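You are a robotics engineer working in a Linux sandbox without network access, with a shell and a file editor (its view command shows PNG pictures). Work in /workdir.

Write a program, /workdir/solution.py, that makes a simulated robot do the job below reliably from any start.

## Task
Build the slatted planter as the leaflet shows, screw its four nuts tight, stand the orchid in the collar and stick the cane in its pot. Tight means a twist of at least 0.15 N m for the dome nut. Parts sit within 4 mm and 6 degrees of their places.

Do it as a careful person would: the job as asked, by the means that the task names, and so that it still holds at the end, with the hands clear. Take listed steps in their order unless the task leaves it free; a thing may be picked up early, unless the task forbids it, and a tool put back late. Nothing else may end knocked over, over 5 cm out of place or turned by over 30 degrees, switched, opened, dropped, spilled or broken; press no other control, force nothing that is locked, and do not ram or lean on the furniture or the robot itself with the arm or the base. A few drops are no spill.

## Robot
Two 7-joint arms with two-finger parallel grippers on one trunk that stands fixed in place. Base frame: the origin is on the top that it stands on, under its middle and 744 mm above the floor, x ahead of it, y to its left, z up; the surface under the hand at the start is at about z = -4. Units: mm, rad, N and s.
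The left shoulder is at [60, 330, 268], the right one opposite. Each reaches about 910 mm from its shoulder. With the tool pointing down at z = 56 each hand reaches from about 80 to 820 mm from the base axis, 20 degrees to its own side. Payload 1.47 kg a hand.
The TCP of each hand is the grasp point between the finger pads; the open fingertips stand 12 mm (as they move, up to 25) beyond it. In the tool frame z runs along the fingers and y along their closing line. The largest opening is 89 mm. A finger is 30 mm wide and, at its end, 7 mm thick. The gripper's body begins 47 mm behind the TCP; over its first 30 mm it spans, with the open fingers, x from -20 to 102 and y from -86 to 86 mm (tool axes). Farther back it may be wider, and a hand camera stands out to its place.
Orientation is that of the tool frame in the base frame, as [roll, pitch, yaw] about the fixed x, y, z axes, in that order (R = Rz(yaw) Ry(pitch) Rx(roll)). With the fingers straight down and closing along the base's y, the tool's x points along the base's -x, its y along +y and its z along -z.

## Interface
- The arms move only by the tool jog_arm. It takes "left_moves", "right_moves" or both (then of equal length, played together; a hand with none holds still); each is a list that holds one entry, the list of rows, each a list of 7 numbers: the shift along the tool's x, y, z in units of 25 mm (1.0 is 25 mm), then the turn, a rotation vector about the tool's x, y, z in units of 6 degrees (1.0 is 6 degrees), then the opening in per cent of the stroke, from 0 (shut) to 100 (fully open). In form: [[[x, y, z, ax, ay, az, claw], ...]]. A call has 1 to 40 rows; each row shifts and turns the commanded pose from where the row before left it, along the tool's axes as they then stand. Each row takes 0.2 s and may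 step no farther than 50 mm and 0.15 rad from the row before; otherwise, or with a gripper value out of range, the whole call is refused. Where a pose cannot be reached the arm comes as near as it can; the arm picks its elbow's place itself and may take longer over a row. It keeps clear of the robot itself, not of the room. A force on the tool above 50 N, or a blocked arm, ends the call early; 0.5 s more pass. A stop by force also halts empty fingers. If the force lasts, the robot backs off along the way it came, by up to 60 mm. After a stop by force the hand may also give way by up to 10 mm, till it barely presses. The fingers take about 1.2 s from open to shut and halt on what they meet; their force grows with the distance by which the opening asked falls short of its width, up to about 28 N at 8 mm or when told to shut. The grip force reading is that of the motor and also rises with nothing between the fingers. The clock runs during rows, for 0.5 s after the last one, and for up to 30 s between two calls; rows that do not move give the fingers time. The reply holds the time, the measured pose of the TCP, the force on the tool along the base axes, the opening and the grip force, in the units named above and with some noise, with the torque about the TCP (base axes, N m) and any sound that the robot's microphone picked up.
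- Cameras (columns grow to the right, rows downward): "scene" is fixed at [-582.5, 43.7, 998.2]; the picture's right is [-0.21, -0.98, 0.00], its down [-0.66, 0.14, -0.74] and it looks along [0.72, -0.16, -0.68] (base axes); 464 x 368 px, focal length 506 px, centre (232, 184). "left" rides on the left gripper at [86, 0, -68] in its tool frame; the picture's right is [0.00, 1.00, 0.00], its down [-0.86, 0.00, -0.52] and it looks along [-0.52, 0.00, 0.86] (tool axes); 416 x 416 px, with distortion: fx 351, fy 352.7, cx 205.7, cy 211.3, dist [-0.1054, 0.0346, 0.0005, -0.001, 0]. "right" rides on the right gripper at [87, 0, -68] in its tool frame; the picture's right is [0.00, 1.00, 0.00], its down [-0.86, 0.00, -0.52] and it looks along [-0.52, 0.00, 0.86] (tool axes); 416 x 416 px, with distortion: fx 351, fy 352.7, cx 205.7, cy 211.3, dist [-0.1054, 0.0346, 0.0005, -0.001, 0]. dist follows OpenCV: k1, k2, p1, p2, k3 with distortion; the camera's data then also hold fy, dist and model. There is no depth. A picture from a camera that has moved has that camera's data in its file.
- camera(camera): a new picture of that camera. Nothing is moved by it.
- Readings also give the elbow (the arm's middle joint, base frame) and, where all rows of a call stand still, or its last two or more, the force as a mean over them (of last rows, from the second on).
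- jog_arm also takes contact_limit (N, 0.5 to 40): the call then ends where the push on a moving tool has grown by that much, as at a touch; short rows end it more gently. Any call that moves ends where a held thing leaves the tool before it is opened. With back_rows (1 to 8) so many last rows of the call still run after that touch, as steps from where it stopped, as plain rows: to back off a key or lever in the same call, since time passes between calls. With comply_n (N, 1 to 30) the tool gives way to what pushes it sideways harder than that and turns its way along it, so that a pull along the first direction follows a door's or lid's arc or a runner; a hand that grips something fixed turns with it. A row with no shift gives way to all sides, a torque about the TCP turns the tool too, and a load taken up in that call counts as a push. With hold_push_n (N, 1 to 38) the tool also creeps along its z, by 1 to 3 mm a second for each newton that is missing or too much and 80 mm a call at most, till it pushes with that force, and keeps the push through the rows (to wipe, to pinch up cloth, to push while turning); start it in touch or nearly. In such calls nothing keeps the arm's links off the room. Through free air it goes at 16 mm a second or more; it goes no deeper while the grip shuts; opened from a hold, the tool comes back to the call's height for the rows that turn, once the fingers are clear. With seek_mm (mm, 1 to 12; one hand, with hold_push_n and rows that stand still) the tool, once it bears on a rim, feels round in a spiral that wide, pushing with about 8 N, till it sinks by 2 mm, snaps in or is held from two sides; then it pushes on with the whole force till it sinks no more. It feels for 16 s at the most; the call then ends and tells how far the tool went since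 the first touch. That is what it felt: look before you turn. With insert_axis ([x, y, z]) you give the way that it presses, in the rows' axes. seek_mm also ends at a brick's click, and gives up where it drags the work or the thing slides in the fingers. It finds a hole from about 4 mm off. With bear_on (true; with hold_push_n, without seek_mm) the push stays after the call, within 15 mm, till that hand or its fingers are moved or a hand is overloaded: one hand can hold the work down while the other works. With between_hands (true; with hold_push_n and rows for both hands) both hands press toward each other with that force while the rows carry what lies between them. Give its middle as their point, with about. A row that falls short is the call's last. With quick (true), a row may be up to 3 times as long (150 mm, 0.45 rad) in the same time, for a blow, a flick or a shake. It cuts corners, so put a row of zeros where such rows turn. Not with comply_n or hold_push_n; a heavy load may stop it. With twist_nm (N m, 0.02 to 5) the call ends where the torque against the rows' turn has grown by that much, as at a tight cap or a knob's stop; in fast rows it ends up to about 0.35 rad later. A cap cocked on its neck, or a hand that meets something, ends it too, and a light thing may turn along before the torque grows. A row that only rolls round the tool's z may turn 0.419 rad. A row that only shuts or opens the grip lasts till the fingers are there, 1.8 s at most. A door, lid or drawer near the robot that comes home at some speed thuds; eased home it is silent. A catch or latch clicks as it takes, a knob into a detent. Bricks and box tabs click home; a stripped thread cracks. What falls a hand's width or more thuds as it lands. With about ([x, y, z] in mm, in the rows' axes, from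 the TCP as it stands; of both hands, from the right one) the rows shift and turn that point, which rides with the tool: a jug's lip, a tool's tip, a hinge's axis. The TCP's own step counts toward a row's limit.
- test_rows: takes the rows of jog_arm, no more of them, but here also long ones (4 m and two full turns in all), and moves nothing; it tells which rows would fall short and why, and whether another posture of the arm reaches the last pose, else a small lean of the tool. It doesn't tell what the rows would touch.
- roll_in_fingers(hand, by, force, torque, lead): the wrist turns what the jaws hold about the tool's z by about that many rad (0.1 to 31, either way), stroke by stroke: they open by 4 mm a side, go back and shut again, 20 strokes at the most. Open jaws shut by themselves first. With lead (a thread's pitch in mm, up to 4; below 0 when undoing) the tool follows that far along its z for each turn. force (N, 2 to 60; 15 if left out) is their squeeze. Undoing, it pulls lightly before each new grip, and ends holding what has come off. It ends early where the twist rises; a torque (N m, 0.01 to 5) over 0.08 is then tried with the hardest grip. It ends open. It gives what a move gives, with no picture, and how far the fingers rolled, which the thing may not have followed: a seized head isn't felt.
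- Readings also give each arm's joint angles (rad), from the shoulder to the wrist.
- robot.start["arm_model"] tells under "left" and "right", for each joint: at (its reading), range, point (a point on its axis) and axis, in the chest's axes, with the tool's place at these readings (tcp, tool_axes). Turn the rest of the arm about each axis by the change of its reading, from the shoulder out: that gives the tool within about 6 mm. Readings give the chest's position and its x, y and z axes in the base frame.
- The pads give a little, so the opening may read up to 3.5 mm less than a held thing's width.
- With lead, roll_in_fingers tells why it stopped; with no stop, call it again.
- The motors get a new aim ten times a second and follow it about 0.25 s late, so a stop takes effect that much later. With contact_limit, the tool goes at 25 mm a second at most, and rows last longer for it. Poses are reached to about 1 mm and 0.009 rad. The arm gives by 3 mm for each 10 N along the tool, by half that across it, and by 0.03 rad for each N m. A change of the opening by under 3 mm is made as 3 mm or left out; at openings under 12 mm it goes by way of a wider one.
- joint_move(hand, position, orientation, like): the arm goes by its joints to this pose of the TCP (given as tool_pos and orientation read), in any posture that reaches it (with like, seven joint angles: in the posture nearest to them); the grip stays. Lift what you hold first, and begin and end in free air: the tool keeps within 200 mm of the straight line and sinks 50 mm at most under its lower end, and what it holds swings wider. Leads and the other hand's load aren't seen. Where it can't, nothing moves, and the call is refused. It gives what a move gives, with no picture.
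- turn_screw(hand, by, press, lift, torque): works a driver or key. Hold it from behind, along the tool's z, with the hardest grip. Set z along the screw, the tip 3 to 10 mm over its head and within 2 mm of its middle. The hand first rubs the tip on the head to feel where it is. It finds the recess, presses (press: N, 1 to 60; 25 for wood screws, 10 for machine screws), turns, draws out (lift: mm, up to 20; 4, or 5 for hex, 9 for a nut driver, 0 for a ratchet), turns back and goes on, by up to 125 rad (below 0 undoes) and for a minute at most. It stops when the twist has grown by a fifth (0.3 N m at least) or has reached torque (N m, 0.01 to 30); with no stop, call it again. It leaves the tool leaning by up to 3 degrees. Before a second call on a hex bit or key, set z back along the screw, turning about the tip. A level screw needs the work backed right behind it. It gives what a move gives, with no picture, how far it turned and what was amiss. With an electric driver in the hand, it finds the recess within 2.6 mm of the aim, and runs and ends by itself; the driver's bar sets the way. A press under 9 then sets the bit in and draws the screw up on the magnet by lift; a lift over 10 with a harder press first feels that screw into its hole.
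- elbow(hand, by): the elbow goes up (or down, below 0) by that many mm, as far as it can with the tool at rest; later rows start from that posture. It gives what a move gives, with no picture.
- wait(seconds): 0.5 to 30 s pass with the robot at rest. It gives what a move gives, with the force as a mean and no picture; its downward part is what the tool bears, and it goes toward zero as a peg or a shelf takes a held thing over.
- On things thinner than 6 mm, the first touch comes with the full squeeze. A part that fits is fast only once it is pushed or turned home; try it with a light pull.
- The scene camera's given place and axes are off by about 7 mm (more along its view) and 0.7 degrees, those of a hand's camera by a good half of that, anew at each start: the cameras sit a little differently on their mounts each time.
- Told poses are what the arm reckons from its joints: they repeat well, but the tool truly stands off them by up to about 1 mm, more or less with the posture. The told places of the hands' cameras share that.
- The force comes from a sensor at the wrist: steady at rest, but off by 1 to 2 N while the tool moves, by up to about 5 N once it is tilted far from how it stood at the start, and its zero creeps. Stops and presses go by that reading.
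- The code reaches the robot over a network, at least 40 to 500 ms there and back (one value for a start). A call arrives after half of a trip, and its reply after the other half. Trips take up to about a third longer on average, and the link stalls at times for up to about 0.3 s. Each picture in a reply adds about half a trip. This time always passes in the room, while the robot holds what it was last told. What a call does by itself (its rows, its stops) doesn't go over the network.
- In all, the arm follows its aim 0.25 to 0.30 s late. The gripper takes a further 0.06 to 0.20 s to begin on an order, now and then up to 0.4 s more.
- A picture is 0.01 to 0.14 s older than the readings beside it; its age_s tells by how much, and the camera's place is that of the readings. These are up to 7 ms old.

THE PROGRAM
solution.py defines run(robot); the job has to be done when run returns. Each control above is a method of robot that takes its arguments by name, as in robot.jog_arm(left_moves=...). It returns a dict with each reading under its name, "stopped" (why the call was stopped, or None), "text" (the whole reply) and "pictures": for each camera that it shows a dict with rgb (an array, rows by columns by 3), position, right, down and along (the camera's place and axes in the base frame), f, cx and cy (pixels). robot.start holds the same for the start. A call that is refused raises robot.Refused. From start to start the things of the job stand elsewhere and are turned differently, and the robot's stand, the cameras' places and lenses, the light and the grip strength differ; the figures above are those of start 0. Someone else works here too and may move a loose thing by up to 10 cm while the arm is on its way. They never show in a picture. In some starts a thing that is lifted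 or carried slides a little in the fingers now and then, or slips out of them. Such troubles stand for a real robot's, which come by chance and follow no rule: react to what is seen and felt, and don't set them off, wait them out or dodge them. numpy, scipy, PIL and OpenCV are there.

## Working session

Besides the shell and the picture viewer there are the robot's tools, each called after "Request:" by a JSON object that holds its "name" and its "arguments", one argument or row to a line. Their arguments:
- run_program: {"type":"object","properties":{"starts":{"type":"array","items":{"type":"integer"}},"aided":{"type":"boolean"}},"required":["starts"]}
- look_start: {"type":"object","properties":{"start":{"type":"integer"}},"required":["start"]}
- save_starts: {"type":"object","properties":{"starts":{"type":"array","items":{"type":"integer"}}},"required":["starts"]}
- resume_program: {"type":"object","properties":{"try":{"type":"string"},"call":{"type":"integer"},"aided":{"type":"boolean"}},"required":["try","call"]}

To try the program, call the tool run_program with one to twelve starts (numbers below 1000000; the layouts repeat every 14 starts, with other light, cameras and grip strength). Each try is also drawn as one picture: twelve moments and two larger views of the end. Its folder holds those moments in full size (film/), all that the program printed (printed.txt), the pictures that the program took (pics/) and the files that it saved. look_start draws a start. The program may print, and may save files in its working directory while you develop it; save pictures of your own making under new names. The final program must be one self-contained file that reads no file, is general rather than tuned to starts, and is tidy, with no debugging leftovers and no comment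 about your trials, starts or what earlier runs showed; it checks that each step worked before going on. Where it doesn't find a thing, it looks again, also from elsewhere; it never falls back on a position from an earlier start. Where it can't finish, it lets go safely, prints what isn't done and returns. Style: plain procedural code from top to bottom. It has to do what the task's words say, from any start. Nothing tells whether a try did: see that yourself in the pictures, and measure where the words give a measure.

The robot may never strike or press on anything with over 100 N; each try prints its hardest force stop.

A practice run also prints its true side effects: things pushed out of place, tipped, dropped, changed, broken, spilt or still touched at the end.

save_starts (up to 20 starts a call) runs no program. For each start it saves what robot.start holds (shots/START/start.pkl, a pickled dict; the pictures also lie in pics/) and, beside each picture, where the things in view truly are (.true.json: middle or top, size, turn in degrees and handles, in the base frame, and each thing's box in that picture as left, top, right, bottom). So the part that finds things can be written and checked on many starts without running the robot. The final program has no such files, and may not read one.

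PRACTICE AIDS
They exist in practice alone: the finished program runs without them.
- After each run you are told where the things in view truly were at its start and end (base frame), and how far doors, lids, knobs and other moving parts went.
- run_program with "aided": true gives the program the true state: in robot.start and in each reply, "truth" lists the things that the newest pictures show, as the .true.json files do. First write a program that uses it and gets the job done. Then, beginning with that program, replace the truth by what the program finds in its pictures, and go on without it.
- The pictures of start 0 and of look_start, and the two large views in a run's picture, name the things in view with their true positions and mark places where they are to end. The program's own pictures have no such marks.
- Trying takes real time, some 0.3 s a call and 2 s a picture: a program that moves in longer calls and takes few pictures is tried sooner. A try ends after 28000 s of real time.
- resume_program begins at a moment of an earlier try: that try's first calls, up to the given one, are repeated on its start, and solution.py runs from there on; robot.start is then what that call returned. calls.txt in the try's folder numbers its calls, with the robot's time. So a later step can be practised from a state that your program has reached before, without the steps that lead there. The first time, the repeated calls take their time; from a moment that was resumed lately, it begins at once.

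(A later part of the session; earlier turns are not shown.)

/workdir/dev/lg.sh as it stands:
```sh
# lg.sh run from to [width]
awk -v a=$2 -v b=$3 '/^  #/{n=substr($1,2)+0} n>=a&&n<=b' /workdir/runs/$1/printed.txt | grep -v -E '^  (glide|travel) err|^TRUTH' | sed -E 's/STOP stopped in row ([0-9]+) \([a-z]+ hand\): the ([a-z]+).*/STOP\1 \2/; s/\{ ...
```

```bash
cd /workdir && sed -n 178,345p src/p6_handling.py; python3 - <<'E'
L=[l.split() for l in open('/workdir/runs/027_start76/calls.txt')]
import numpy as np
t=np.array([float(l[1]) for l in L]);d=np.diff(t,prepend=0)
print(np.round(d[525:710],1).tolist())
print(np.round(d[964:1190],1).tolist())
E
```

```text
    return job.reading[hand + "_ft_force"][Z]


def close_on(job, hold, pose):
    """Brings the open fingers to a pose and shuts them. Tells whether they hold the thing; else they draw back."""
    hand, way = hold.hand, hold.way
    set_fingers(job, hand, way.open)
    must_glide(job, hand, pose @ shift(z=-BACK_OFF if hold.thing["kind"] == "orchid" else -30))
    free = upward_force(job, hand)
    if not glide(job, hand, pose, 3, contact_limit=5) and abs(set_fingers(job, hand, 0) - way.width) < 3.5:
        job.hold, hold.hanging = hold, free
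        return True
    set_fingers(job, hand, way.open)
    must_glide(job, hand, pose @ shift(z=-BACK_OFF), 15)
    return False


def take(job, hold):
    """Looks closely at a thing, takes it and lifts it. Tells False if that has to be planned anew."""
    hand, thing = hold.hand, hold.thing
    planned = thing["pose"] @ hold.grasp
    job.failures.append((hand, planned))
    park(job, OTHER[hand])
    set_fingers(job, hand, max(hold.way.open, 60))
    if not travel(job, hand, hold.back):
        return False
    relocate(job, hand, thing)
    if not alike(thing["pose"] @ hold.grasp, planned):
        return False
    if not close_on(job, hold, thing["pose"] @ hold.grasp):
        relocate(job, hand, thing)
        return False
    hold.grasp = inv(thing["pose"]) @ tool_pose(job, hand)
    job.things = [other for other in job.things if other is not thing]
    job.cane_drawn |= thing["kind"] == "cane"
    must_glide(job, hand, shift(*lift_for(thing) * top_axis(thing["pose"])) @ job.aim[hand], 8)
    hold.hanging = upward_force(job, hand)
    check_hold(job)
    return True


def holds_on(job):
    return opening(job, job.hold.hand) > 4


def let_go(job):
    """Opens the fingers and draws the hand back. Returns which hand it was."""
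    hold, job.hold = job.hold, None
    set_fingers(job, hold.hand, hold.way.open)
    must_glide(job, hold.hand, job.aim[hold.hand] @ shift(z=-BACK_OFF), 15)
    return hold.hand


def support(job):
    """The force with which the held thing rests on something; it is below zero where it pulls something along."""
    return upward_force(job, job.hold.hand) - job.hold.hanging


def bear_down(job, depth, force=3):
    """Lowers the held thing straight down, by some depth at the most, till it rests on something."""
    hand = job.hold.hand
    end = shift(z=-depth) @ job.aim[hand]
    if depth > 10:
        glide(job, hand, shift(z=8) @ end, 4, contact_limit=force + 1)
    glide(job, hand, end, 1.2, contact_limit=force)


def draw_out(job, height):
    """Levels the held thing and lifts it by some height, bit by bit. Tells whether it came free.

    Where the frame comes along, it is set back and the fingers let the thing settle.
    """
    hold, setbacks = job.hold, 0
    measure_hold(job, look(job, hold.hand))
    while height > 0 and setbacks < 2 and holds_on(job):
        before = job.aim[hold.hand]
        glide(job, hold.hand, shift(z=12) @ levelled(held_thing(job)["pose"]) @ hold.grasp, 4)
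        if support(job) > -1.2:
            height -= 12
        else:
            setbacks += 1
            glide(job, hold.hand, before, 2)
            set_fingers(job, hold.hand, hold.way.open)
            set_fingers(job, hold.hand, 0)
            measure_hold(job, look(job, hold.hand))
    return height <= 0 and holds_on(job)


def set_down(job, spots):
    """Stands the held thing at the easiest of these spots."""
    hold = job.hold
    cost, spot, over = best_place(job, hold, [shift(z=4) @ spot for spot in spots], 41, {})
    if cost == np.inf or not travel(job, hold.hand, over):
        raise RuntimeError(f"there is no room to set the {hold.thing['kind']} down")
    bear_down(job, 48)
    hold.thing["pose"] = shift(z=-4) @ spot
    job.things.append(hold.thing)
    let_go(job)


def move_aside(job, thing, attitudes=(np.eye(4),)):
    """Moves a thing to a free spot and leaves it in one of some poses on that. Tells whether a hand could."""
    for _ in range(3):
        spots = [spot @ attitude for spot in free_spots(job, thing)[:60:3] for attitude in attitudes][:200]
        hold = best_hold(job, ways_to_take(job, [thing]), [shift(z=4) @ spot for spot in spots], 41)[1]
        if not hold:
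            break
        if take(job, hold):
            set_down(job, spots)
            return True
    return False


def stand_up(job, thing):
    """Tips a thing that may have toppled, till it stands the right way up."""
    for _ in range(4):
        tipping = examine(job, thing)
        if not tipping or not move_aside(job, thing, tipping):
            return


def on_frame(job, places):
    return [job.frame["pose"] @ place for place in places]


def fetch(job, kind, places, rise, pale=None, hand_costs=None):
    """Takes a thing of a kind in such a way that the hand can bring it to one of some places on the frame.

    Where no hand can do both, the thing is first set down somewhere from where one can.
    """
    def toll(hold):
        return (hand_costs or {}).get(hold.hand, 0) if hold.way.fits else np.inf

    for _ in range(8):
        wanted = [thing for thing in of_kind(job, kind) if thing.get("pale") == pale]
        holds = ways_to_take(job, wanted)
        if not holds:
            in_the_way = [other for other in job.things if other["kind"] in ("slat", "nut", "orchid")
                          and gap(moved(other["pose"], LOAD_BALLS[other["kind"]]), wanted) < 50]
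            if any(move_aside(job, other) for other in in_the_way):
                continue
            raise RuntimeError(f"no {kind} is within reach")
        targets = on_frame(job, places)
        cost, hold = best_hold(job, holds, targets, rise, toll)
        halt = None
        if cost > 8:
            for spot in free_spots(job, holds[0].thing)[:45:3]:
                first, first_hold = best_hold(job, holds, [spot], 45)
                if first + 3 < cost:
                    onward = ways_to_take(job, [dict(first_hold.thing, pose=spot)])
                    second = best_hold(job, onward, targets, rise, toll)[0]
                    if first + second + 1 < cost:
                        cost, hold, halt = first + second + 1, first_hold, spot
        if not hold:
            raise RuntimeError(f"no hand can bring a {kind} to its place")
        if take(job, hold):
            if halt is None:
                return
            set_down(job, [halt])
    raise RuntimeError(f"the {kind} could not be fetched")


[0.1, 2.0, 1.9, 1.4, 1.2, 1.6, 0.1, 1.7, 1.9, 0.8, 1.0, 1.7, 0.1, 1.3, 0.1, 1.6, 1.8, 0.8, 1.0, 2.0, 1.1, 3.2, 3.2, 2.4, 2.4, 1.8, 1.7, 1.5, 1.2, 1.6, 1.4, 1.5, 1.2, 1.6, 1.4, 1.4, 1.5, 1.6, 1.4, 1.5, 1.3, 1.6, 1.4, 1.4, 1.5, 1.4, 1.5, 1.4, 1.3, 1.5, 1.4, 1.4, 1.2, 1.6, 1.5, 1.4, 1.4, 1.6, 1.4, 1.5, 1.4, 1.6, 1.4, 1.6, 1.5, 1.6, 1.8, 1.4, 1.4, 1.6, 1.4, 1.5, 1.3, 1.6, 1.4, 1.5, 1.4, 1.6, 1.4, 1.2, 1.5, 1.6, 1.4, 1.4, 1.5, 1.5, 1.4, 1.4, 1.2, 1.7, 1.4, 1.4, 1.4, 1.6, 1.6, 1.5, 1.4, 1.6, 1.4, 1.4, 1.4, 1.7, 1.8, 1.4, 1.4, 1.6, 1.5, 1.4, 1.8, 1.6, 1.4, 2.1, 1.4, 1.6, 1.4, 1.4, 1.5, 1.6, 1.4, 1.8, 1.4, 1.7, 1.5, 1.8, 1.5, 1.6, 1.4, 1.8, 1.5, 1.6, 1.4, 1.4, 1.4, 1.7, 1.4, 1.8, 1.3, 1.6, 1.4, 1.4, 1.4, 1.6, 1.5, 1.4, 1.2, 1.6, 1.4, 1.4, 1.5, 1.6, 1.4, 1.4, 1.4, 1.6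, 1.0, 1.1, 1.0, 1.8, 1.1, 1.1, 1.1, 1.1, 1.0, 1.4, 1.0, 1.0, 1.1, 1.0, 1.0, 1.0, 1.0, 1.1, 1.0, 1.0, 1.0, 1.7, 1.4, 1.8, 1.4, 2.4, 0.9, 2.2, 2.7, 2.6, 3.1]
[2.5, 2.7, 1.8, 1.5, 1.8, 1.0, 1.6, 1.3, 1.8, 1.2, 1.6, 1.3, 1.8, 1.4, 1.7, 1.2, 1.4, 1.2, 1.6, 1.3, 1.8, 1.2, 1.4, 1.3, 1.8, 1.2, 1.6, 1.3, 1.4, 1.3, 1.4, 1.3, 1.8, 1.2, 1.4, 1.3, 1.8, 1.2, 1.4, 1.3, 1.8, 1.2, 1.7, 1.2, 1.8, 1.2, 1.6, 1.3, 1.8, 1.2, 1.6, 1.3, 1.8, 1.3, 1.6, 1.3, 1.8, 1.2, 1.4, 1.3, 1.8, 1.2, 1.6, 1.3, 1.8, 1.2, 1.6, 1.3, 1.8, 1.2, 1.6, 1.2, 1.9, 1.2, 1.6, 1.2, 2.1, 1.2, 1.6, 1.2, 1.9, 1.2, 1.6, 1.2, 1.9, 1.2, 1.6, 1.2, 1.9, 1.2, 1.6, 1.2, 1.8, 1.5, 1.7, 1.2, 1.8, 1.3, 1.6, 1.2, 1.8, 1.4, 1.6, 1.2, 1.8, 1.3, 1.6, 1.2, 1.8, 1.3, 1.6, 1.2, 1.8, 1.3, 1.6, 1.2, 1.9, 1.3, 1.6, 1.2, 1.9, 1.2, 1.6, 1.2, 1.8, 1.3, 1.6, 1.2, 1.8, 1.3, 1.6, 1.2, 2.2, 1.3, 1.6, 1.2, 1.8, 1.2, 1.7, 1.2, 1.8, 1.3, 1.7, 1.2, 1.8, 1.3, 1.6, 1.2, 2.2, 1.3, 1.6, 1.2, 1.8, 1.3, 1.6, 1.3, 1.8, 1.3, 1.6, 1.3, 2.6, 1.2, 1.7, 1.2, 1.9, 1.2, 1.6, 1.2, 2.1, 1.3, 1.6, 1.2, 1.9, 1.2, 1.6, 1.3, 1.8, 1.2, 1.6, 1.2, 2.1, 1.2, 1.6, 1.3, 1.8, 1.2, 1.6, 1.2, 1.9, 1.2, 1.6, 1.0, 1.4, 0.8, 1.7, 1.0, 1.0, 1.0, 1.4, 1.0, 1.0, 1.1, 1.0, 1.0, 1.0, 1.0, 1.1, 1.0, 1.0, 1.0, 1.0, 1.0, 1.1, 0.8, 1.8, 1.2, 1.6, 1.5, 2.2, 1.4, 2.2, 1.7, 1.3, 2.7, 3.5, 2.2]
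```

Request:
{"name": "run_program", "arguments": {
  "starts": [76,90,104,118],
  "aided": true
}}

```text
start 76: the program ran to its end; ended at 1885 s after 1071 calls; force stops 0; side effects: none; picture: runs/028_start76/film.png
truly, at the start (base frame, mm): planter frame middle [259.0, -313.0, 44.0], turned -94.0 degrees; dark slat middle [577.0, -39.0, -2.0], turned -144.0 degrees; dark slat middle [136.0, -98.0, -2.0], turned -64.0 degrees; pale slat middle [383.0, -394.0, -2.0], turned -110.0 degrees; pale slat middle [264.0, -479.0, -2.0], turned -8.0 degrees; dark slat middle [462.0, 82.0, -2.0], turned 167.0 degrees; pale slat middle [-3.0, -608.0, -2.0], turned -84.0 degrees; pale slat middle [59.0, -480.0, -2.0], turned 19.0 degrees; dark slat middle [273.0, -189.0, -2.0], turned -22.0 degrees; dark slat middle [321.0, 192.0, -2.0], turned -39.0 degrees; potted orchid middle [307.0, -631.0, 94.0], turned -5.0 degrees; orchid cane middle [183.0, -640.0, 60.0], turned -103.0 degrees; dome nut middle [427.0, -207.0, 0.0], turned 20.0 degrees; dome nut middle [384.0, -58.0, 0.0], turned -42.0 degrees; dome nut middle [447.0, -100.0, 0.0], turned 18.0 degrees; leaflet middle [567.0, -351.0, 124.0], turned -101.0 degrees
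truly, at the end (base frame, mm): planter frame middle [260.0, -316.0, 44.0], turned -97.0 degrees; dark slat middle [253.0, -372.0, 24.0], turned 173.0 degrees; dark slat middle [267.0, -260.0, 80.0], turned -7.0 degrees; pale slat middle [204.0, -309.0, 38.0], turned -98.0 degrees; pale slat middle [315.0, -323.0, 38.0], turned 83.0 degrees; dark slat middle [267.0, -260.0, 24.0], turned 173.0 degrees; dark slat middle [253.0, -372.0, 52.0], turned 173.0 degrees; pale slat middle [316.0, -323.0, 66.0], turned 83.0 degrees; pale slat middle [205.0, -309.0, 66.0], turned -97.0 degrees; dark slat middle [254.0, -372.0, 80.0], turned 173.0 degrees; dark slat middle [267.0, -260.0, 52.0], turned -7.0 degrees; potted orchid middle [307.0, -631.0, 94.0], turned -5.0 degrees; orchid cane middle [183.0, -640.0, 60.0], turned -103.0 degrees; dome nut middle [211.0, -253.0, 96.0], turned 145.0 degrees; dome nut middle [322.0, -267.0, 96.0], turned -53.0 degrees; dome nut middle [197.0, -364.0, 96.0], turned -95.0 degrees

start 90: the program ran to its end; ended at 1710 s after 922 calls; force stops 0; side effects: none; picture: runs/028_start90/film.png
truly, at the start (base frame, mm): planter frame middle [259.0, -313.0, 45.0], turned -94.0 degrees; dark slat middle [577.0, -39.0, -1.0], turned -144.0 degrees; dark slat middle [136.0, -98.0, -1.0], turned -64.0 degrees; pale slat middle [383.0, -394.0, -1.0], turned -110.0 degrees; pale slat middle [264.0, -479.0, -1.0], turned -8.0 degrees; dark slat middle [462.0, 82.0, -1.0], turned 167.0 degrees; dark slat middle [208.0, 25.0, -1.0], turned -55.0 degrees; pale slat middle [-3.0, -608.0, -1.0], turned -84.0 degrees; pale slat middle [59.0, -480.0, -1.0], turned 19.0 degrees; dark slat middle [273.0, -189.0, -1.0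], turned -22.0 degrees; potted orchid middle [307.0, -631.0, 95.0], turned -5.0 degrees; orchid cane middle [183.0, -640.0, 61.0], turned -103.0 degrees; dome nut middle [427.0, -207.0, 1.0], turned 20.0 degrees; dome nut middle [384.0, -58.0, 1.0], turned -42.0 degrees; dome nut middle [447.0, -100.0, 1.0], turned 18.0 degrees; leaflet middle [567.0, -351.0, 124.0], turned -101.0 degrees
truly, at the end (base frame, mm): planter frame middle [274.0, -275.0, 45.0], turned -94.0 degrees; dark slat middle [270.0, -331.0, 25.0], turned 176.0 degrees; dark slat middle [279.0, -219.0, 81.0], turned -4.0 degrees; pale slat middle [330.0, -280.0, 39.0], turned -94.0 degrees; pale slat middle [330.0, -280.0, 67.0], turned 85.0 degrees; dark slat middle [279.0, -219.0, 25.0], turned 176.0 degrees; dark slat middle [279.0, -219.0, 53.0], turned 175.0 degrees; pale slat middle [218.0, -271.0, 39.0], turned 85.0 degrees; pale slat middle [218.0, -270.0, 67.0], turned -94.0 degrees; dark slat middle [270.0, -332.0, 81.0], turned 176.0 degrees; dark slat middle [270.0, -331.0, 53.0], turned -4.0 degrees; potted orchid middle [272.0, -284.0, 121.0], turned 85.0 degrees; orchid cane middle [271.0, -274.0, 147.0], turned 41.0 degrees; dome nut middle [223.0, -215.0, 97.0], turned 146.0 degrees; dome nut middle [214.0, -327.0, 97.0], turned -16.0 degrees; dome nut middle [334.0, -224.0, 97.0], turned 13.0 degrees

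start 104: the program ran to its end; ended at 1754 s after 988 calls; force stops 0; side effects: none; picture: runs/028_start104/film.png
truly, at the start (base frame, mm): planter frame middle [259.0, -313.0, 45.0], turned -94.0 degrees; dark slat middle [577.0, -39.0, -1.0], turned -144.0 degrees; dark slat middle [136.0, -98.0, -1.0], turned -64.0 degrees; pale slat middle [383.0, -394.0, -1.0], turned -110.0 degrees; pale slat middle [264.0, -479.0, -1.0], turned -8.0 degrees; dark slat middle [462.0, 82.0, -1.0], turned 167.0 degrees; dark slat middle [208.0, 25.0, -1.0], turned -55.0 degrees; pale slat middle [-3.0, -608.0, -1.0], turned -84.0 degrees; pale slat middle [59.0, -480.0, -1.0], turned 19.0 degrees; dark slat middle [273.0, -189.0, -1.0], turned -22.0 degrees; dark slat middle [321.0, 192.0, -1.0], turned -39.0 degrees; potted orchid middle [307.0, -631.0, 95.0], turned -5.0 degrees; orchid cane middle [183.0, -640.0, 61.0], turned -103.0 degrees; dome nut middle [427.0, -207.0, 1.0], turned 20.0 degrees; dome nut middle [384.0, -58.0, 1.0], turned -42.0 degrees; dome nut middle [447.0, -100.0, 1.0], turned 18.0 degrees
truly, at the end (base frame, mm): planter frame middle [263.0, -318.0, 45.0], turned -96.0 degrees; dark slat middle [257.0, -374.0, 25.0], turned 174.0 degrees; dark slat middle [269.0, -263.0, 81.0], turned -6.0 degrees; pale slat middle [207.0, -312.0, 39.0], turned -96.0 degrees; pale slat middle [319.0, -323.0, 39.0], turned 84.0 degrees; dark slat middle [270.0, -262.0, 25.0], turned 174.0 degrees; dark slat middle [257.0, -374.0, 53.0], turned 174.0 degrees; pale slat middle [319.0, -324.0, 67.0], turned 84.0 degrees; pale slat middle [208.0, -312.0, 67.0], turned -96.0 degrees; dark slat middle [258.0, -374.0, 81.0], turned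 174.0 degrees; dark slat middle [269.0, -263.0, 53.0], turned -6.0 degrees; potted orchid middle [263.0, -327.0, 121.0], turned 85.0 degrees; orchid cane middle [263.0, -317.0, 147.0], turned 39.0 degrees; dome nut middle [213.0, -257.0, 97.0], turned 52.0 degrees; dome nut middle [201.0, -368.0, 97.0], turned -23.0 degrees; dome nut middle [325.0, -269.0, 97.0], turned 13.0 degrees

start 118: the program ran to its end; ended at 1589 s after 911 calls; force stops 0; side effects: none; picture: runs/028_start118/film.png
truly, at the start (base frame, mm): planter frame middle [259.0, -313.0, 48.0], turned -94.0 degrees; dark slat middle [577.0, -39.0, 2.0], turned -144.0 degrees; pale slat middle [383.0, -394.0, 2.0], turned -110.0 degrees; pale slat middle [264.0, -479.0, 2.0], turned -8.0 degrees; dark slat middle [462.0, 82.0, 2.0], turned 167.0 degrees; dark slat middle [208.0, 25.0, 2.0], turned -55.0 degrees; pale slat middle [-3.0, -608.0, 2.0], turned -84.0 degrees; pale slat middle [59.0, -480.0, 2.0], turned 19.0 degrees; dark slat middle [273.0, -189.0, 2.0], turned -22.0 degrees; dark slat middle [321.0, 192.0, 2.0], turned -39.0 degrees; potted orchid middle [307.0, -631.0, 98.0], turned -5.0 degrees; orchid cane middle [183.0, -640.0, 64.0], turned -103.0 degrees; dome nut middle [427.0, -207.0, 4.0], turned 20.0 degrees; dome nut middle [384.0, -58.0, 4.0], turned -42.0 degrees; dome nut middle [447.0, -100.0, 4.0], turned 18.0 degrees; leaflet middle [567.0, -351.0, 128.0], turned -101.0 degrees
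truly, at the end (base frame, mm): planter frame middle [260.0, -317.0, 48.0], turned -96.0 degrees; dark slat middle [255.0, -373.0, 28.0], turned 174.0 degrees; dark slat middle [266.0, -262.0, 84.0], turned -6.0 degrees; pale slat middle [204.0, -312.0, 42.0], turned -96.0 degrees; pale slat middle [316.0, -322.0, 42.0], turned 84.0 degrees; dark slat middle [266.0, -261.0, 28.0], turned 174.0 degrees; dark slat middle [255.0, -373.0, 56.0], turned 174.0 degrees; pale slat middle [317.0, -322.0, 70.0], turned 84.0 degrees; pale slat middle [205.0, -311.0, 70.0], turned -96.0 degrees; dark slat middle [255.0, -372.0, 84.0], turned 174.0 degrees; dark slat middle [266.0, -261.0, 56.0], turned -5.0 degrees; potted orchid middle [260.0, -325.0, 124.0], turned 84.0 degrees; orchid cane middle [262.0, -318.0, 150.0], turned 42.0 degrees; dome nut middle [210.0, -256.0, 100.0], turned 144.0 degrees; dome nut middle [199.0, -367.0, 100.0], turned -21.0 degrees; dome nut middle [321.0, -266.0, 100.0], turned 13.0 degrees
```

```bash
cd /workdir; for d in runs/028_start*; do echo "== $d $(grep -E '^(Trouble|CRASH|Not done|The planter)' $d/printed.txt | cut -c1-85 | uniq -c | tr '\n' ';')"; grep -E '^STEP' $d/printed.txt | awk '{printf "%s:%s ", $2, $(NF-2)}'; echo; done; grep -n -E '^(STEP 1[1-4]|Trouble)' runs/028_start76/printed.txt | cut -c1-120
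```

```text
== runs/028_start104       1 Trouble with a nut: the nut does not get tight;      1 The planter is finished.;
0:0 1:72 2:94 3:118 4:138 5:162 6:182 7:201 8:221 9:245 10:266 11:320 12:396 12:586 13:614 14:681 15:921 16:944 
== runs/028_start118       1 The planter is finished.;
0:0 1:60 2:89 3:113 4:133 5:164 6:204 7:223 8:243 9:264 10:308 11:350 12:428 13:543 14:620 15:844 16:868 
== runs/028_start76       1 Trouble with a nut: the nut does not go into its place;      1 Trouble with a nut: the fingers do not bear on the frame;      1 Trouble with a nut: the nut does not get tight;      4 Trouble with a nut: the nut is out of reach;      1 Not done: a nut, the orchid, the cane;
0:0 1:60 2:81 3:105 4:125 5:166 6:186 7:205 8:225 9:246 10:275 11:347 11:469 12:558 13:674 13:750 14:812 14:1015 14:1029 14:1046 14:1060 
== runs/028_start90       1 Trouble with a nut: the nut does not get tight;      1 The planter is finished.;
0:0 1:60 2:89 3:118 4:150 5:193 6:214 7:240 8:259 9:296 10:325 11:363 12:444 13:618 13:724 14:778 15:858 16:879 
837:STEP 11 a nut call 347 real 671s
1042:Trouble with a nut: the nut does not go into its place
1101:STEP 11 a nut call 469 real 934s
1235:STEP 12 a nut call 558 real 1897s
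1403:STEP 13 a nut call 674 real 2623s
1498:Trouble with a nut: the fingers do not bear on the frame
1543:STEP 13 a nut call 750 real 2821s
1619:STEP 14 a nut call 812 real 3733s
1863:Trouble with a nut: the nut does not get tight
1897:STEP 14 a nut call 1015 real 4939s
1901:Trouble with a nut: the nut is out of reach
1923:STEP 14 a nut call 1029 real 4958s
1925:Trouble with a nut: the nut is out of reach
1953:STEP 14 a nut call 1046 real 4982s
1957:Trouble with a nut: the nut is out of reach
1979:STEP 14 a nut call 1060 real 5003s
1981:Trouble with a nut: the nut is out of reach
```

```bash
cd /workdir && sed -n '1619,1680p;1825,1863p' runs/028_start76/printed.txt | grep -v -E '^ +(glide|fit)' | sed -E 's/ +/ /g; s/stopped in row/sir/' | cut -c1-185
```

```text
STEP 14 a nut call 812 real 3733s
 best_hold 14.32 right (115.0 -192.0 -8.0 h0.0 t0.0) pick 4.72 grasp (0.0 0.0 27.8 h-150.0 t0.0) [0.1s]
 best_hold 3.80 left (115.0 -192.0 -8.0 h0.0 t0.0) pick 2.57 grasp (-2.1 -1.2 31.7 h30.0 t20.0) [0.0s]
 best_hold 10.77 right (360.0 0.0 -8.0 h0.0 t0.0) pick 1.17 grasp (0.0 0.0 27.8 h-120.0 t0.0) [0.1s]
 best_hold 3.79 left (115.0 -192.0 -8.0 h0.0 t0.0) pick 2.57 grasp (-2.1 -1.2 31.7 h30.0 t20.0) [0.0s]
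 best_hold 10.77 right (360.0 -40.0 -8.0 h0.0 t0.0) pick 1.18 grasp (0.0 0.0 27.8 h-120.0 t0.0) [0.1s]
 best_hold 3.83 left (115.0 -192.0 -8.0 h0.0 t0.0) pick 2.57 grasp (-2.1 -1.2 31.7 h30.0 t20.0) [0.0s]
 best_hold 10.78 right (320.0 40.0 -8.0 h0.0 t0.0) pick 1.18 grasp (0.0 0.0 27.8 h-120.0 t0.0) [0.1s]
 best_hold 3.85 left (115.0 -192.0 -8.0 h0.0 t0.0) pick 2.57 grasp (-2.1 -1.2 31.7 h30.0 t20.0) [0.0s]
 best_hold 10.79 right (280.0 0.0 -8.0 h0.0 t0.0) pick 1.19 grasp (0.0 0.0 27.8 h-120.0 t0.0) [0.1s]
 best_hold 3.82 left (115.0 -192.0 -8.0 h0.0 t0.0) pick 2.57 grasp (-2.1 -1.2 31.7 h30.0 t20.0) [0.0s]
 best_hold 10.77 right (360.0 80.0 -8.0 h0.0 t0.0) pick 1.17 grasp (0.0 0.0 27.8 h-120.0 t0.0) [0.1s]
 best_hold 4.65 left (115.0 -192.0 -8.0 h0.0 t0.0) pick 3.22 grasp (3.0 5.2 32.2 h60.0 t40.0) [0.1s]
 best_hold 10.78 right (320.0 80.0 -8.0 h0.0 t0.0) pick 1.18 grasp (0.0 0.0 27.8 h-120.0 t0.0) [0.1s]
 best_hold 3.80 left (115.0 -192.0 -8.0 h0.0 t0.0) pick 2.57 grasp (-2.1 -1.2 31.7 h30.0 t20.0) [0.0s]
 best_hold 10.76 right (400.0 80.0 -8.0 h0.0 t0.0) pick 1.16 grasp (0.0 0.0 27.8 h-120.0 t0.0) [0.1s]
 best_hold 3.86 left (115.0 -192.0 -8.0 h0.0 t0.0) pick 2.57 grasp (-2.1 -1.2 31.7 h30.0 t20.0) [0.0s]
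 best_hold 10.78 right (280.0 80.0 -8.0 h0.0 t0.0) pick 1.19 grasp (0.0 0.0 27.8 h-120.0 t0.0) [0.1s]
 best_hold 3.87 left (115.0 -192.0 -8.0 h0.0 t0.0) pick 2.57 grasp (-2.1 -1.2 31.7 h30.0 t20.0) [0.0s]
 best_hold 10.80 right (240.0 -40.0 -8.0 h0.0 t0.0) pick 1.21 grasp (0.0 0.0 27.8 h-120.0 t0.0) [0.1s]
 best_hold 3.79 left (115.0 -192.0 -8.0 h0.0 t0.0) pick 2.57 grasp (-2.1 -1.2 31.7 h30.0 t20.0) [0.0s]
 best_hold 10.76 right (440.0 80.0 -8.0 h0.0 t0.0) pick 1.16 grasp (0.0 0.0 27.8 h-120.0 t0.0) [0.1s]
 best_hold 3.77 left (115.0 -192.0 -8.0 h0.0 t0.0) pick 2.57 grasp (-2.1 -1.2 31.7 h30.0 t20.0) [0.0s]
 best_hold 10.78 right (320.0 -120.0 -8.0 h0.0 t0.0) pick 1.19 grasp (0.0 0.0 27.8 h-150.0 t0.0) [0.1s]
 best_hold 3.76 left (115.0 -192.0 -8.0 h0.0 t0.0) pick 2.57 grasp (-2.1 -1.2 31.7 h30.0 t20.0) [0.0s]
 best_hold 10.76 right (400.0 -120.0 -8.0 h0.0 t0.0) pick 1.16 grasp (0.0 0.0 27.8 h-150.0 t0.0) [0.1s]
 best_hold 3.77 left (115.0 -192.0 -8.0 h0.0 t0.0) pick 2.57 grasp (-2.1 -1.2 31.7 h30.0 t20.0) [0.0s]
 best_hold 10.75 right (480.0 40.0 -8.0 h0.0 t0.0) pick 1.15 grasp (0.0 0.0 27.8 h-150.0 t0.0) [0.1s]
 best_hold 3.79 left (115.0 -192.0 -8.0 h0.0 t0.0) pick 2.57 grasp (-2.1 -1.2 31.7 h30.0 t20.0) [0.0s]
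 best_hold 10.82 right (280.0 -120.0 -8.0 h0.0 t0.0) pick 1.22 grasp (0.0 0.0 27.8 h-150.0 t0.0) [0.1s]
 best_hold 3.79 left (115.0 -192.0 -8.0 h0.0 t0.0) pick 2.57 grasp (-2.1 -1.2 31.7 h30.0 t20.0) [0.0s]
 best_hold 10.76 right (440.0 120.0 -8.0 h0.0 t0.0) pick 1.16 grasp (0.0 0.0 27.8 h-120.0 t0.0) [0.1s]
 #813 1459s joint l [569.4 360.8 359.1] F [0.0, -0.2, -0.3] oF-0 M [0.06, 0.0, 0.02] q7 1.1 w 35.7 0.0 q [ 0.07 0.13 -0.14 1.51 0.02 1.51 1.1 ] 
 #814 1462s joint l [146.1 649.2 429.9] F [0.2, -0.4, -0.4] oF-0 M [0.08, 0.04, 0.02] q7 0.065 w 35.7 0.1 q [-1.11 -0.44 -0.14 1.87 -0.06 1.7 0.07] 
 travel err [ 0.69 0.44 -0.1 ] [0.0s]
 #815 1464s jog_a r [ 202.4 -454.1 150.2] F [-0.7, -1.0, -0.1] oF-0 M [0.06, -0.08, 0.02] q7 -1.215 w 59.6 0.0 q 
 #816 1466s joint r [ 247.2 -351.7 199.7] F [-0.8, -1.4, -0.3] oF-0 M [0.11, -0.08, -0.07] q7 -1.08 w 59.6 0.1 q [-0.5 -0.27 -0.42 2.64 0.52 1.71 -1.08] 
 #817 1468s joint r [ 426.3 -134. 195.2] F [-0.8, -1.2, -0.1] oF-0 M [0.1, -0.11, 0.01] q7 -1.34 w 59.6 0.1 q [ 0.94 -0.46 -0.62 2.75 1.53 0.41 -1.34] 
 #818 1471s joint r [ 114.3 -192.3 105.1] F [-1.1, -0.4, 0.0] oF-0 M [0.03, -0.19, 0.01] q7 -1.63 w 59.6 0.0 q [ 2.29 -0.62 -0.75 2.86 2.59 -0.85 -1.63] 
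 travel err [-0.7 -0.3 0.33] [0.2s]
 #819 pic
 sightings nut 0.97(117,-192,0) [0.0s]
 sightings nut 0.97(117,-192,0) [0.0s]
 #820 1473s jog_a r [ 114.8 -192. 105. ] F [-1.0, -0.5, -0.2] oF-0 M [0.04, -0.18, 0.01] q7 -1.632 w 35.7 0.0 q 
 #821 1474s jog_a r [ 117.2 -191.6 49.8] F [-1.1, -0.3, 0.3] oF-0 M [0.02, -0.18, 0.02] q7 -1.639 w 35.7 0.0 q 
 #822 1477s jog_a r [ 117.4 -191.4 19.8] F [-1.5, -0.5, 0.2] oF-0 M [0.04, -0.25, 0.02] q7 -1.686 w 35.7 0.0 q {'contact_limit': 5} 
 #823 1479s jog_a r [ 117.4 -191.3 19.8] F [-1.6, 0.0, 0.3] oF-0 M [0.0, -0.25, 0.02] q7 -1.686 w 21.2 27.4 q 
 #824 1480s jog_a r [ 117. -191.6 65.5] F [-1.2, -0.4, -0.3] oF-0 M [0.04, -0.2, 0.0] q7 -1.627 w 21.2 26.9 q 
 #825 pic
 #826 1484s joint r [ 349.5 -267.4 199.9] F [-1.2, -0.1, -0.3] oF-0 M [-0.01, -0.21, 0.01] q7 0.384 w 21.2 27.1 q [ 1.83 -0.44 -1.31 2.21 2.66 -1.1 0.38] 
 #827 1487s joint r [ 209.3 -255.6 151.5] F [-1.4, -0.2, -0.1] oF-0 M [0.01, -0.24, 0.01] q7 2.663 w 21.2 26.6 q [ 1.28 -0.54 -0.56 2.7 2.8 -0.94 2.66] 
 travel err [-0.12 0.08 -0.06] [0.2s]
 #828 pic
 #961 1703s jog_a r [ 211. -253. 123.2] F [-0.6, -0.4, 4.7] oF12 M [0.12, -0.18, 0.01] q7 2.274 w 19.1 26.8 q {'twist_nm': 0.1} 
 #962 1705s jog_a r [ 211. -253. 123.3] F [-1.2, -0.8, -0.1] oF12 M [0.1, -0.2, -0.01] q7 2.276 w 35.7 0.1 q 
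 #963 1706s jog_a r [ 210.4 -253.3 121.3] F [-1.3, -0.9, -0.1] oF12 M [0.12, -0.21, -0.01] q7 1.382 w 35.7 0.0 q 
 #964 1708s jog_a r [ 210.2 -253.7 123.3] F [-2.0, -3.1, 5.7] oF12 M [0.09, -0.21, -0.03] q7 1.384 w 19.1 26.8 q 
 #965 1709s jog_a r [ 211. -252.8 123.3] F [-1.2, -0.4, 5.3] oF12 M [0.14, -0.17, 0.02] q7 2.288 w 19.1 27.2 q {'twist_nm': 0.1} 
 #966 1711s jog_a r [ 211. -252.8 123.4] F [-1.0, -0.9, -0.2] oF12 M [0.13, -0.17, 0.0] q7 2.288 w 35.7 0.0 q 
 #967 1712s jog_a r [ 210.2 -253.4 121.7] F [-1.4, -0.8, -0.2] oF12 M [0.12, -0.24, -0.01] q7 1.374 w 35.7 0.0 q 
 #968 1714s jog_a r [ 210.4 -253.5 123.3] F [-1.6, -2.3, 3.3] oF12 M [0.13, -0.2, -0.01] q7 1.374 w 19.5 26.6 q 
 #969 1715s jog_a r [ 210.8 -252.9 123.9] F [-1.7, -0.8, 1.8] oF12 M [0.13, -0.22, -0.04] q7 1.972 w 18.5 26.5 q {'twist_nm': 0.1} STOP sir 4 (right hand): the torque grew by the amount
 #970 1717s jog_a r [ 210.6 -253. 123.1] F [-1.0, -0.7, -0.2] oF12 M [0.1, -0.17, -0.01] q7 1.972 w 35.9 0.1 q 
 #971 1718s jog_a r [ 211.1 -253. 123.4] F [-1.2, -0.7, -0.6] oF12 M [0.1, -0.19, -0.02] q7 1.326 w 35.9 0.1 q 
 #972 1720s jog_a r [ 210.9 -253.9 123.3] F [-1.2, -3.4, -0.5] oF12 M [0.09, -0.19, -0.03] q7 1.325 w 18.9 25.9 q 
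 #973 1721s jog_a r [ 210.8 -253.7 123.3] F [0.9, -3.9, -0.3] oF12 M [0.05, -0.25, 0.07] q7 1.363 w 18.9 27.0 q 
 #974 1722s jog_a r [ 210.8 -253.7 123.3] F [-1.0, -1.5, -0.5] oF12 M [0.1, -0.19, 0.1] q7 1.395 w 18.9 26.7 q 
 #975 1723s jog_a r [ 210.8 -253.7 123.3] F [-1.4, -0.8, -0.3] oF12 M [0.12, -0.16, 0.13] q7 1.428 w 18.9 26.7 q 
 #976 1724s jog_a r [ 210.8 -253.6 123.3] F [-1.1, -1.3, -0.5] oF12 M [0.12, -0.2, 0.16] q7 1.464 w 18.9 26.8 q 
 #977 1725s jog_a r [ 210.9 -253.6 123.3] F [-0.9, -1.3, -0.5] oF12 M [0.11, -0.18, 0.2] q7 1.497 w 18.9 26.3 q 
 #978 1726s jog_a r [ 210.9 -253.6 123.4] F [-1.3, -0.5, -0.2] oF12 M [0.12, -0.19, 0.2] q7 1.536 w 18.9 26.6 q 
 #979 1727s jog_a r [ 211. -253.5 124. ] F [-1.3, -0.9, 1.0] oF12 M [0.09, -0.23, 0.09] q7 1.571 w 18.5 26.5 q 
 #980 1728s jog_a r [ 211. -253.3 124.9] F [-2.1, -1.2, 4.8] oF12 M [0.1, -0.17, 0.05] q7 1.609 w 18.1 26.1 q 
 #981 1729s jog_a r [ 211.6 -252.8 129.1] F [-3.1, -1.4, 16.2] oF12 M [0.08, -0.17, -0.01] q7 1.644 w 0.0 20.7 q 
 NEWPOS dome nut [211.0, -253.0, 96.0] 144.0 0 [23.0, 23.0, 18.0]
 NEWPOS dome nut [197.0, -364.0, 96.0] -95.0 0 [23.0, 23.0, 18.0]
 #982 1730s jog_a r [ 211.5 -252.9 129.2] F [-1.6, -0.7, 0.9] oF12 M [0.08, -0.19, 0.0] q7 1.682 w 0.0 21.2 q STOP sir 2 (right hand): the held thing left the tool; the commanded pose i
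 #983 1731s jog_a r [ 211.6 -253. 129.2] F [-1.1, -0.6, -0.3] oF12 M [0.08, -0.19, 0.0] q7 1.717 w 0.0 21.1 q 
 #984 1732s jog_a r [ 211.5 -253. 129.3] F [-1.5, -0.9, -0.8] oF12 M [0.12, -0.24, -0.01] q7 1.754 w 0.0 20.8 q 
 #985 1733s jog_a r [ 212.1 -252.4 129.4] F [-1.1, -0.6, -0.6] oF12 M [0.08, -0.19, 0.0] q7 1.789 w 0.0 20.9 q 
 #986 1734s jog_a r [ 211.7 -252.8 129.4] F [-1.1, -0.3, -0.6] oF12 M [0.03, -0.19, -0.01] q7 1.831 w 0.0 21.4 q 
 #987 1735s jog_a r [ 211.8 -252.5 129.2] F [-1.1, -0.7, -0.6] oF12 M [0.09, -0.19, -0.01] q7 1.866 w 0.0 21.0 q 
 #988 1736s jog_a r [ 211.8 -252.6 129.2] F [-1.1, -0.4, -0.2] oF12 M [0.06, -0.18, 0.0] q7 1.904 w 0.0 20.6 q 
 #989 1737s jog_a r [ 211.7 -252.6 129.3] F [-1.1, -0.5, -0.4] oF12 M [0.07, -0.18, -0.01] q7 1.943 w 0.0 21.3 q 
 #990 1738s jog_a r [ 211.7 -252.6 129.3] F [-1.1, -0.7, -0.7] oF12 M [0.09, -0.18, -0.01] q7 1.981 w 0.0 20.9 q 
 #991 1740s jog_a r [ 211.5 -252.5 129.4] F [-1.2, -0.7, -0.5] oF12 M [0.09, -0.19, -0.01] q7 2.023 w 0.0 21.7 q 
 #992 1740s jog_a r [ 211.5 -252.5 129.5] F [-0.9, -0.4, -0.6] oF12 M [0.05, -0.15, -0.01] q7 2.058 w 0.0 20.9 q 
 #993 1742s jog_a r [ 211.5 -252.6 129.1] F [-1.5, -1.2, 1.5] oF12 M [0.09, -0.18, -0.01] q7 2.538 w 0.0 21.6 q {'twist_nm': 0.1} 
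 #994 1743s jog_a r [ 211.4 -252.6 129.2] F [-1.0, -0.7, -0.2] oF12 M [0.08, -0.17, -0.01] q7 2.536 w 35.9 0.1 q 
 #995 1744s jog_a r [ 211.6 -253. 129.1] F [-1.2, -0.7, -0.5] oF12 M [0.08, -0.2, -0.01] q7 1.389 w 35.9 0.0 q 
 #996 1746s jog_a r [ 211.6 -253. 129.2] F [-1.0, -0.6, 0.0] oF12 M [0.09, -0.21, -0.01] q7 1.391 w 0.0 21.8 q 
Trouble with a nut: the nut does not get tight
```

```bash
cd /workdir && for s in 90 104; do n=$(grep -n '^Trouble' runs/028_start$s/printed.txt | head -1 | cut -d: -f1); echo == $s; sed -n "$((n-42)),${n}p" runs/028_start$s/printed.txt | grep -v -E '^ +(glide|fit)' | sed -E 's/ +/ /g; s/stopped in row/sir/' | cut -c1-175; done
```

```text
== 90
 #681 1216s jog_a l [ 321.9 -271.3 131.5] F [0.8, 0.0, -0.7] oF-1 M [0.01, 0.13, -0.02] q7 1.077 w 21.2 27.9 q 
 #682 1219s jog_a l [ 322.6 -271.3 124.3] F [0.5, 0.0, 0.2] oF-2 M [0.02, 0.1, -0.01] q7 1.077 w 21.2 28.0 q {'contact_limit': 2.5} STOP sir 10 (left hand): the force on the t
 #683 1220s jog_a l [ 322.4 -271.2 128.3] F [0.6, -0.2, -0.9] oF-1 M [0.03, 0.09, -0.02] q7 1.077 w 21.2 28.4 q 
 #684 1221s jog_a l [ 322.4 -263.9 128.2] F [0.7, -0.1, -0.7] oF-1 M [0.02, 0.11, -0.01] q7 1.072 w 21.2 28.2 q {'contact_limit': 4} 
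 #685 1224s jog_a l [ 322.6 -263.8 120.7] F [0.3, -0.2, 0.0] oF-1 M [0.03, 0.09, -0.01] q7 1.072 w 21.2 28.1 q {'contact_limit': 2.5} STOP sir 7 (left hand): the force on the 
 #686 1225s jog_a l [ 322.6 -263.8 120.7] F [0.4, -0.3, 0.1] oF-1 M [0.02, 0.09, -0.01] q7 1.072 w 21.2 27.4 q {'contact_limit': 3} STOP sir 4 (left hand): the force on the to
 #687 1228s jog_a r [ 145.7 -648.5 429.6] F [0.4, -0.5, -1.3] oF-0 M [0.07, 0.09, 0.01] q7 0.063 w 0.0 22.7 q 
 #688 1230s joint r [ 204.1 -451.4 199.7] F [-1.2, -1.0, 0.0] oF-0 M [0.1, -0.01, -0.05] q7 -1.093 w 0.0 22.8 q [-1.18 -0.26 -0.33 2.65 0.53 1.72 -1.09] 
 #689 1231s joint r [ 204.1 -451.8 147.2] F [-0.8, -1.1, 0.2] oF-0 M [0.07, 0.02, 0.01] q7 -1.218 w 0.0 22.1 q [-1.16 -0.1 -0.34 2.68 0.55 1.59 -1.22] 
 travel err [-0.16 0.15 -0.11] [0.1s]
 #690 1234s jog_a r [ 245.2 -386.7 111.3] F [-1.2, -0.6, 0.2] oF-0 M [0.05, 0.0, -0.07] q7 -1.237 w 0.0 23.2 q 
 #691 1236s jog_a r [ 244.9 -387.5 105.9] F [-1.1, -1.4, 0.3] oF-0 M [0.1, -0.03, -0.05] q7 -1.257 w 0.0 22.7 q {'contact_limit': 3} STOP sir 8 (right hand): the force on the 
 #692 1238s jog_a r [ 244.8 -387.5 105.8] F [-1.9, 0.0, 11.7] oF-0 M [0.23, -0.07, -0.04] q7 -1.264 w 0.0 22.4 q {'hold_push_n': 12, 'bear_on': True, 'insert_axis': [-5.428052
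 #693 1242s jog_a l [ 323.9 -264. 120.5] F [2.9, 2.0, -0.1] oF12 M [-0.08, 0.0, 0.01] q7 -2.337 w 21.2 28.0 q {'twist_nm': 0.1} 
 #694 1243s jog_a l [ 322.4 -263.9 119.3] F [0.4, 0.0, -0.4] oF12 M [0.0, 0.08, -0.02] q7 -2.334 w 35.6 0.0 q 
 #695 1246s jog_a l [ 323.2 -264.1 119.7] F [0.5, 0.0, -0.4] oF12 M [0.0, 0.1, -0.02] q7 2.297 w 35.6 0.0 q 
 #696 1248s jog_a l [ 322.8 -264.4 119.7] F [0.9, -0.2, -0.5] oF12 M [-0.01, 0.09, -0.02] q7 2.295 w 22.8 27.8 q 
 #697 1253s jog_a l [ 323.8 -264.2 119.1] F [3.4, 0.6, 1.3] oF11 M [-0.05, 0.03, 0.0] q7 -2.25 w 22.8 27.8 q {'twist_nm': 0.1} 
 #698 1254s jog_a l [ 322.3 -264.2 118. ] F [0.5, -0.1, -0.2] oF12 M [0.03, 0.09, -0.02] q7 -2.248 w 35.6 0.2 q 
 #699 1258s jog_a l [ 322.9 -263.9 118.4] F [0.8, -0.2, -0.2] oF0 M [0.03, 0.12, -0.03] q7 2.3 w 35.6 0.1 q 
 NEWPOS planter frame [273.0, -273.0, 45.0] -95.0 0 [148.0, 148.0, 105.0]
 NEWPOS dark slat [269.0, -329.0, 25.0] 175.0 0 [148.0, 18.0, 14.0]
 NEWPOS dark slat [279.0, -217.0, 81.0] -5.0 0 [148.0, 18.0, 14.0]
 NEWPOS pale slat [330.0, -278.0, 39.0] -95.0 0 [148.0, 18.0, 14.0]
 NEWPOS pale slat [329.0, -278.0, 67.0] 85.0 0 [148.0, 18.0, 14.0]
 NEWPOS dark slat [279.0, -217.0, 25.0] 175.0 0 [148.0, 18.0, 14.0]
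 NEWPOS dark slat [279.0, -217.0, 53.0] 175.0 0 [148.0, 18.0, 14.0]
 NEWPOS pale slat [218.0, -269.0, 39.0] 85.0 0 [148.0, 18.0, 14.0]
 NEWPOS pale slat [217.0, -268.0, 67.0] -95.0 0 [148.0, 18.0, 14.0]
 NEWPOS dark slat [269.0, -330.0, 81.0] 175.0 0 [148.0, 18.0, 14.0]
 NEWPOS dark slat [269.0, -329.0, 53.0] -5.0 0 [148.0, 18.0, 14.0]
 NEWPOS dome nut [213.0, -325.0, 97.0] -17.0 0 [23.0, 23.0, 18.0]
 #700 1259s jog_a l [ 322.3 -264.1 117.9] F [0.4, 0.3, -0.1] oF0 M [-0.04, 0.08, -0.01] q7 2.299 w 0.0 22.9 q 
 NEWPOS dome nut [334.0, -222.0, 101.0] -121.0 0 [23.0, 23.0, 18.0]
Trouble with a nut: the nut does not get tight
== 104
 #517 983s jog_a r [ 200.8 -365.6 122.4] F [0.2, 0.0, -0.2] oF12 M [0.02, 0.03, -0.02] q7 -2.199 w 21.2 27.8 q 
 #518 985s jog_a r [ 200.9 -365.5 122. ] F [0.4, -0.7, 0.0] oF12 M [0.05, 0.03, -0.04] q7 -1.192 w 21.2 28.5 q {'twist_nm': 0.1} 
 #519 987s jog_a r [ 200.9 -365.5 122.1] F [0.1, -0.1, -0.2] oF12 M [0.03, 0.0, -0.01] q7 -1.19 w 35.7 0.0 q 
 #520 988s jog_a r [ 201.3 -365.6 122.4] F [0.2, 0.0, -0.5] oF12 M [0.0, 0.01, -0.01] q7 -2.189 w 35.7 0.1 q 
 #521 990s jog_a r [ 201.2 -365.5 124.3] F [-1.6, -1.2, 5.6] oF12 M [0.06, 0.0, 0.01] q7 -2.189 w 19.7 28.3 q 
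 #522 992s jog_a r [ 200.9 -365.8 124.2] F [-2.6, -3.5, 5.4] oF12 M [-0.05, 0.03, 0.01] q7 -1.185 w 19.7 27.6 q {'twist_nm': 0.1} 
 #523 993s jog_a r [ 200.9 -365.8 124.3] F [0.1, -0.1, 0.1] oF12 M [0.03, 0.0, -0.01] q7 -1.187 w 36.0 0.1 q 
 #524 995s jog_a r [ 201.4 -365.5 121.5] F [0.2, -0.4, -0.4] oF12 M [0.07, 0.01, -0.01] q7 -2.189 w 36.0 0.0 q 
 #525 996s jog_a r [ 201.6 -365.7 124. ] F [-0.7, -0.9, 5.8] oF12 M [0.05, 0.01, -0.03] q7 -2.185 w 19.1 27.4 q 
 #526 998s jog_a r [ 200.8 -365.9 123.9] F [-2.6, -3.2, 5.5] oF12 M [-0.01, 0.0, 0.01] q7 -1.173 w 19.1 27.8 q {'twist_nm': 0.1} 
 #527 1000s jog_a r [ 200.7 -366. 123.9] F [0.1, -0.2, -0.3] oF12 M [0.04, -0.01, -0.01] q7 -1.175 w 36.0 0.0 q 
 #528 1001s jog_a r [ 201. -365.6 122.2] F [0.0, 0.0, -0.3] oF12 M [0.01, -0.02, -0.01] q7 -2.19 w 36.0 0.0 q 
 #529 1003s jog_a r [ 200.9 -365.5 123.8] F [-0.7, -0.4, 4.7] oF12 M [0.03, -0.02, 0.0] q7 -2.189 w 19.1 27.6 q 
 #530 1004s jog_a r [ 200.9 -365.7 124.3] F [0.3, -0.2, 1.5] oF12 M [0.05, 0.0, -0.17] q7 -1.698 w 18.3 27.7 q {'twist_nm': 0.1} STOP sir 4 (right hand): the torque grew by th
 #531 1006s jog_a r [ 200.9 -365.8 123.4] F [0.2, -0.2, -0.2] oF12 M [0.03, 0.01, -0.01] q7 -1.698 w 36.5 0.1 q 
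 #532 1007s jog_a r [ 200.9 -365.9 124. ] F [0.0, -0.3, -0.3] oF12 M [0.05, -0.02, -0.02] q7 -2.332 w 36.5 0.1 q 
 #533 1008s jog_a r [ 200.7 -365.6 123.8] F [0.2, 0.7, -0.2] oF12 M [0.03, -0.01, 0.04] q7 -2.327 w 19.1 28.3 q 
 #534 1010s jog_a r [ 200.9 -365.8 124.4] F [-0.9, -0.1, 3.3] oF12 M [0.0, -0.01, 0.18] q7 -2.297 w 18.8 28.1 q 
 #535 1011s jog_a r [ 201. -365.8 124.9] F [-0.9, 0.7, 3.0] oF12 M [0.01, 0.03, 0.15] q7 -2.257 w 18.8 28.5 q 
 #536 1012s jog_a r [ 201.1 -365.8 125.3] F [-1.1, -0.6, 3.1] oF12 M [0.02, 0.05, 0.11] q7 -2.22 w 18.3 28.2 q 
 #537 1013s jog_a r [ 201.3 -365.7 125.9] F [-1.9, 0.4, 6.1] oF12 M [-0.02, 0.05, 0.09] q7 -2.185 w 17.7 28.2 q 
 #538 1014s jog_a r [ 202.9 -365.5 129.7] F [-1.6, 1.3, 18.5] oF11 M [0.07, 0.08, 0.03] q7 -2.149 w 0.0 22.0 q 
 NEWPOS dome nut [201.0, -366.0, 97.0] -16.0 0 [23.0, 23.0, 18.0]
 #539 1015s jog_a r [ 202.9 -365.6 129.9] F [-0.3, 0.2, 1.0] oF12 M [0.03, 0.02, -0.01] q7 -2.108 w 0.0 20.4 q STOP sir 2 (right hand): the held thing left the tool; the comma
 #540 1016s jog_a r [ 202.9 -365.6 129.9] F [0.4, 0.1, 0.1] oF12 M [0.0, 0.04, -0.01] q7 -2.073 w 0.0 20.4 q 
 #541 1017s jog_a r [ 202.8 -365.6 129.9] F [0.1, 0.0, -0.3] oF12 M [0.01, 0.0, -0.01] q7 -2.04 w 0.0 20.8 q 
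 #542 1018s jog_a r [ 202.7 -365.5 129.9] F [0.1, 0.0, -0.2] oF12 M [0.01, 0.0, -0.01] q7 -2.004 w 0.0 20.8 q 
 #543 1019s jog_a r [ 202.7 -365.5 129.9] F [0.0, -0.1, -0.1] oF12 M [0.03, -0.01, -0.01] q7 -1.963 w 0.0 20.4 q 
 #544 1020s jog_a r [ 203. -365.8 129.9] F [0.1, 0.1, -0.4] oF12 M [-0.01, 0.0, -0.01] q7 -1.929 w 0.0 21.0 q 
 #545 1021s jog_a r [ 202.8 -365.7 129.9] F [0.2, 0.0, -0.2] oF12 M [0.02, 0.01, -0.01] q7 -1.892 w 0.0 20.2 q 
 #546 1022s jog_a r [ 202.6 -365.6 130. ] F [0.0, 0.0, -0.2] oF12 M [0.02, -0.01, -0.01] q7 -1.852 w 0.0 19.9 q 
 #547 1023s jog_a r [ 202.6 -365.7 130. ] F [0.2, -0.2, -0.2] oF12 M [0.04, 0.02, -0.01] q7 -1.817 w 0.0 20.5 q 
 #548 1024s jog_a r [ 202.5 -365.6 130. ] F [0.2, -0.1, 0.0] oF12 M [0.03, 0.02, -0.01] q7 -1.78 w 0.0 20.8 q 
 #549 1026s jog_a r [ 202.8 -365.8 130. ] F [0.2, 0.1, -0.1] oF11 M [-0.01, 0.02, -0.01] q7 -1.742 w 0.0 20.9 q 
 #550 1026s jog_a r [ 202.7 -365.8 129.9] F [0.1, -0.2, -0.3] oF12 M [0.04, 0.0, -0.01] q7 -1.703 w 0.0 20.3 q 
 #551 1028s jog_a r [ 202.6 -365.8 129.9] F [0.1, -0.1, -0.2] oF12 M [0.03, -0.01, -0.01] q7 -1.667 w 0.0 20.6 q 
 #552 1028s jog_a r [ 202.6 -365.7 130. ] F [0.0, -0.3, -0.1] oF12 M [0.05, -0.01, 0.0] q7 -1.632 w 0.0 20.4 q 
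 #553 1030s jog_a r [ 202.5 -365.7 130. ] F [0.1, 0.0, -0.3] oF12 M [0.01, 0.0, -0.01] q7 -1.59 w 0.0 21.1 q 
 #554 1031s jog_a r [ 203.1 -365.5 129.9] F [0.3, -0.2, -0.5] oF11 M [0.04, 0.03, -0.01] q7 -1.0 w 0.0 20.3 q {'twist_nm': 0.1} 
 #555 1033s jog_a r [ 203. -365.6 129.9] F [0.2, 0.1, -0.1] oF12 M [-0.01, 0.02, 0.0] q7 -1.005 w 36.0 0.1 q 
 #556 1034s jog_a r [ 203.2 -365.8 129.8] F [0.2, -0.1, -0.3] oF12 M [0.03, 0.02, -0.01] q7 -2.143 w 36.0 0.0 q 
 #557 1036s jog_a r [ 203.1 -365.7 129.9] F [0.3, -0.2, 0.1] oF12 M [0.05, 0.02, 0.0] q7 -2.14 w 0.0 22.6 q 
Trouble with a nut: the nut does not get tight
```

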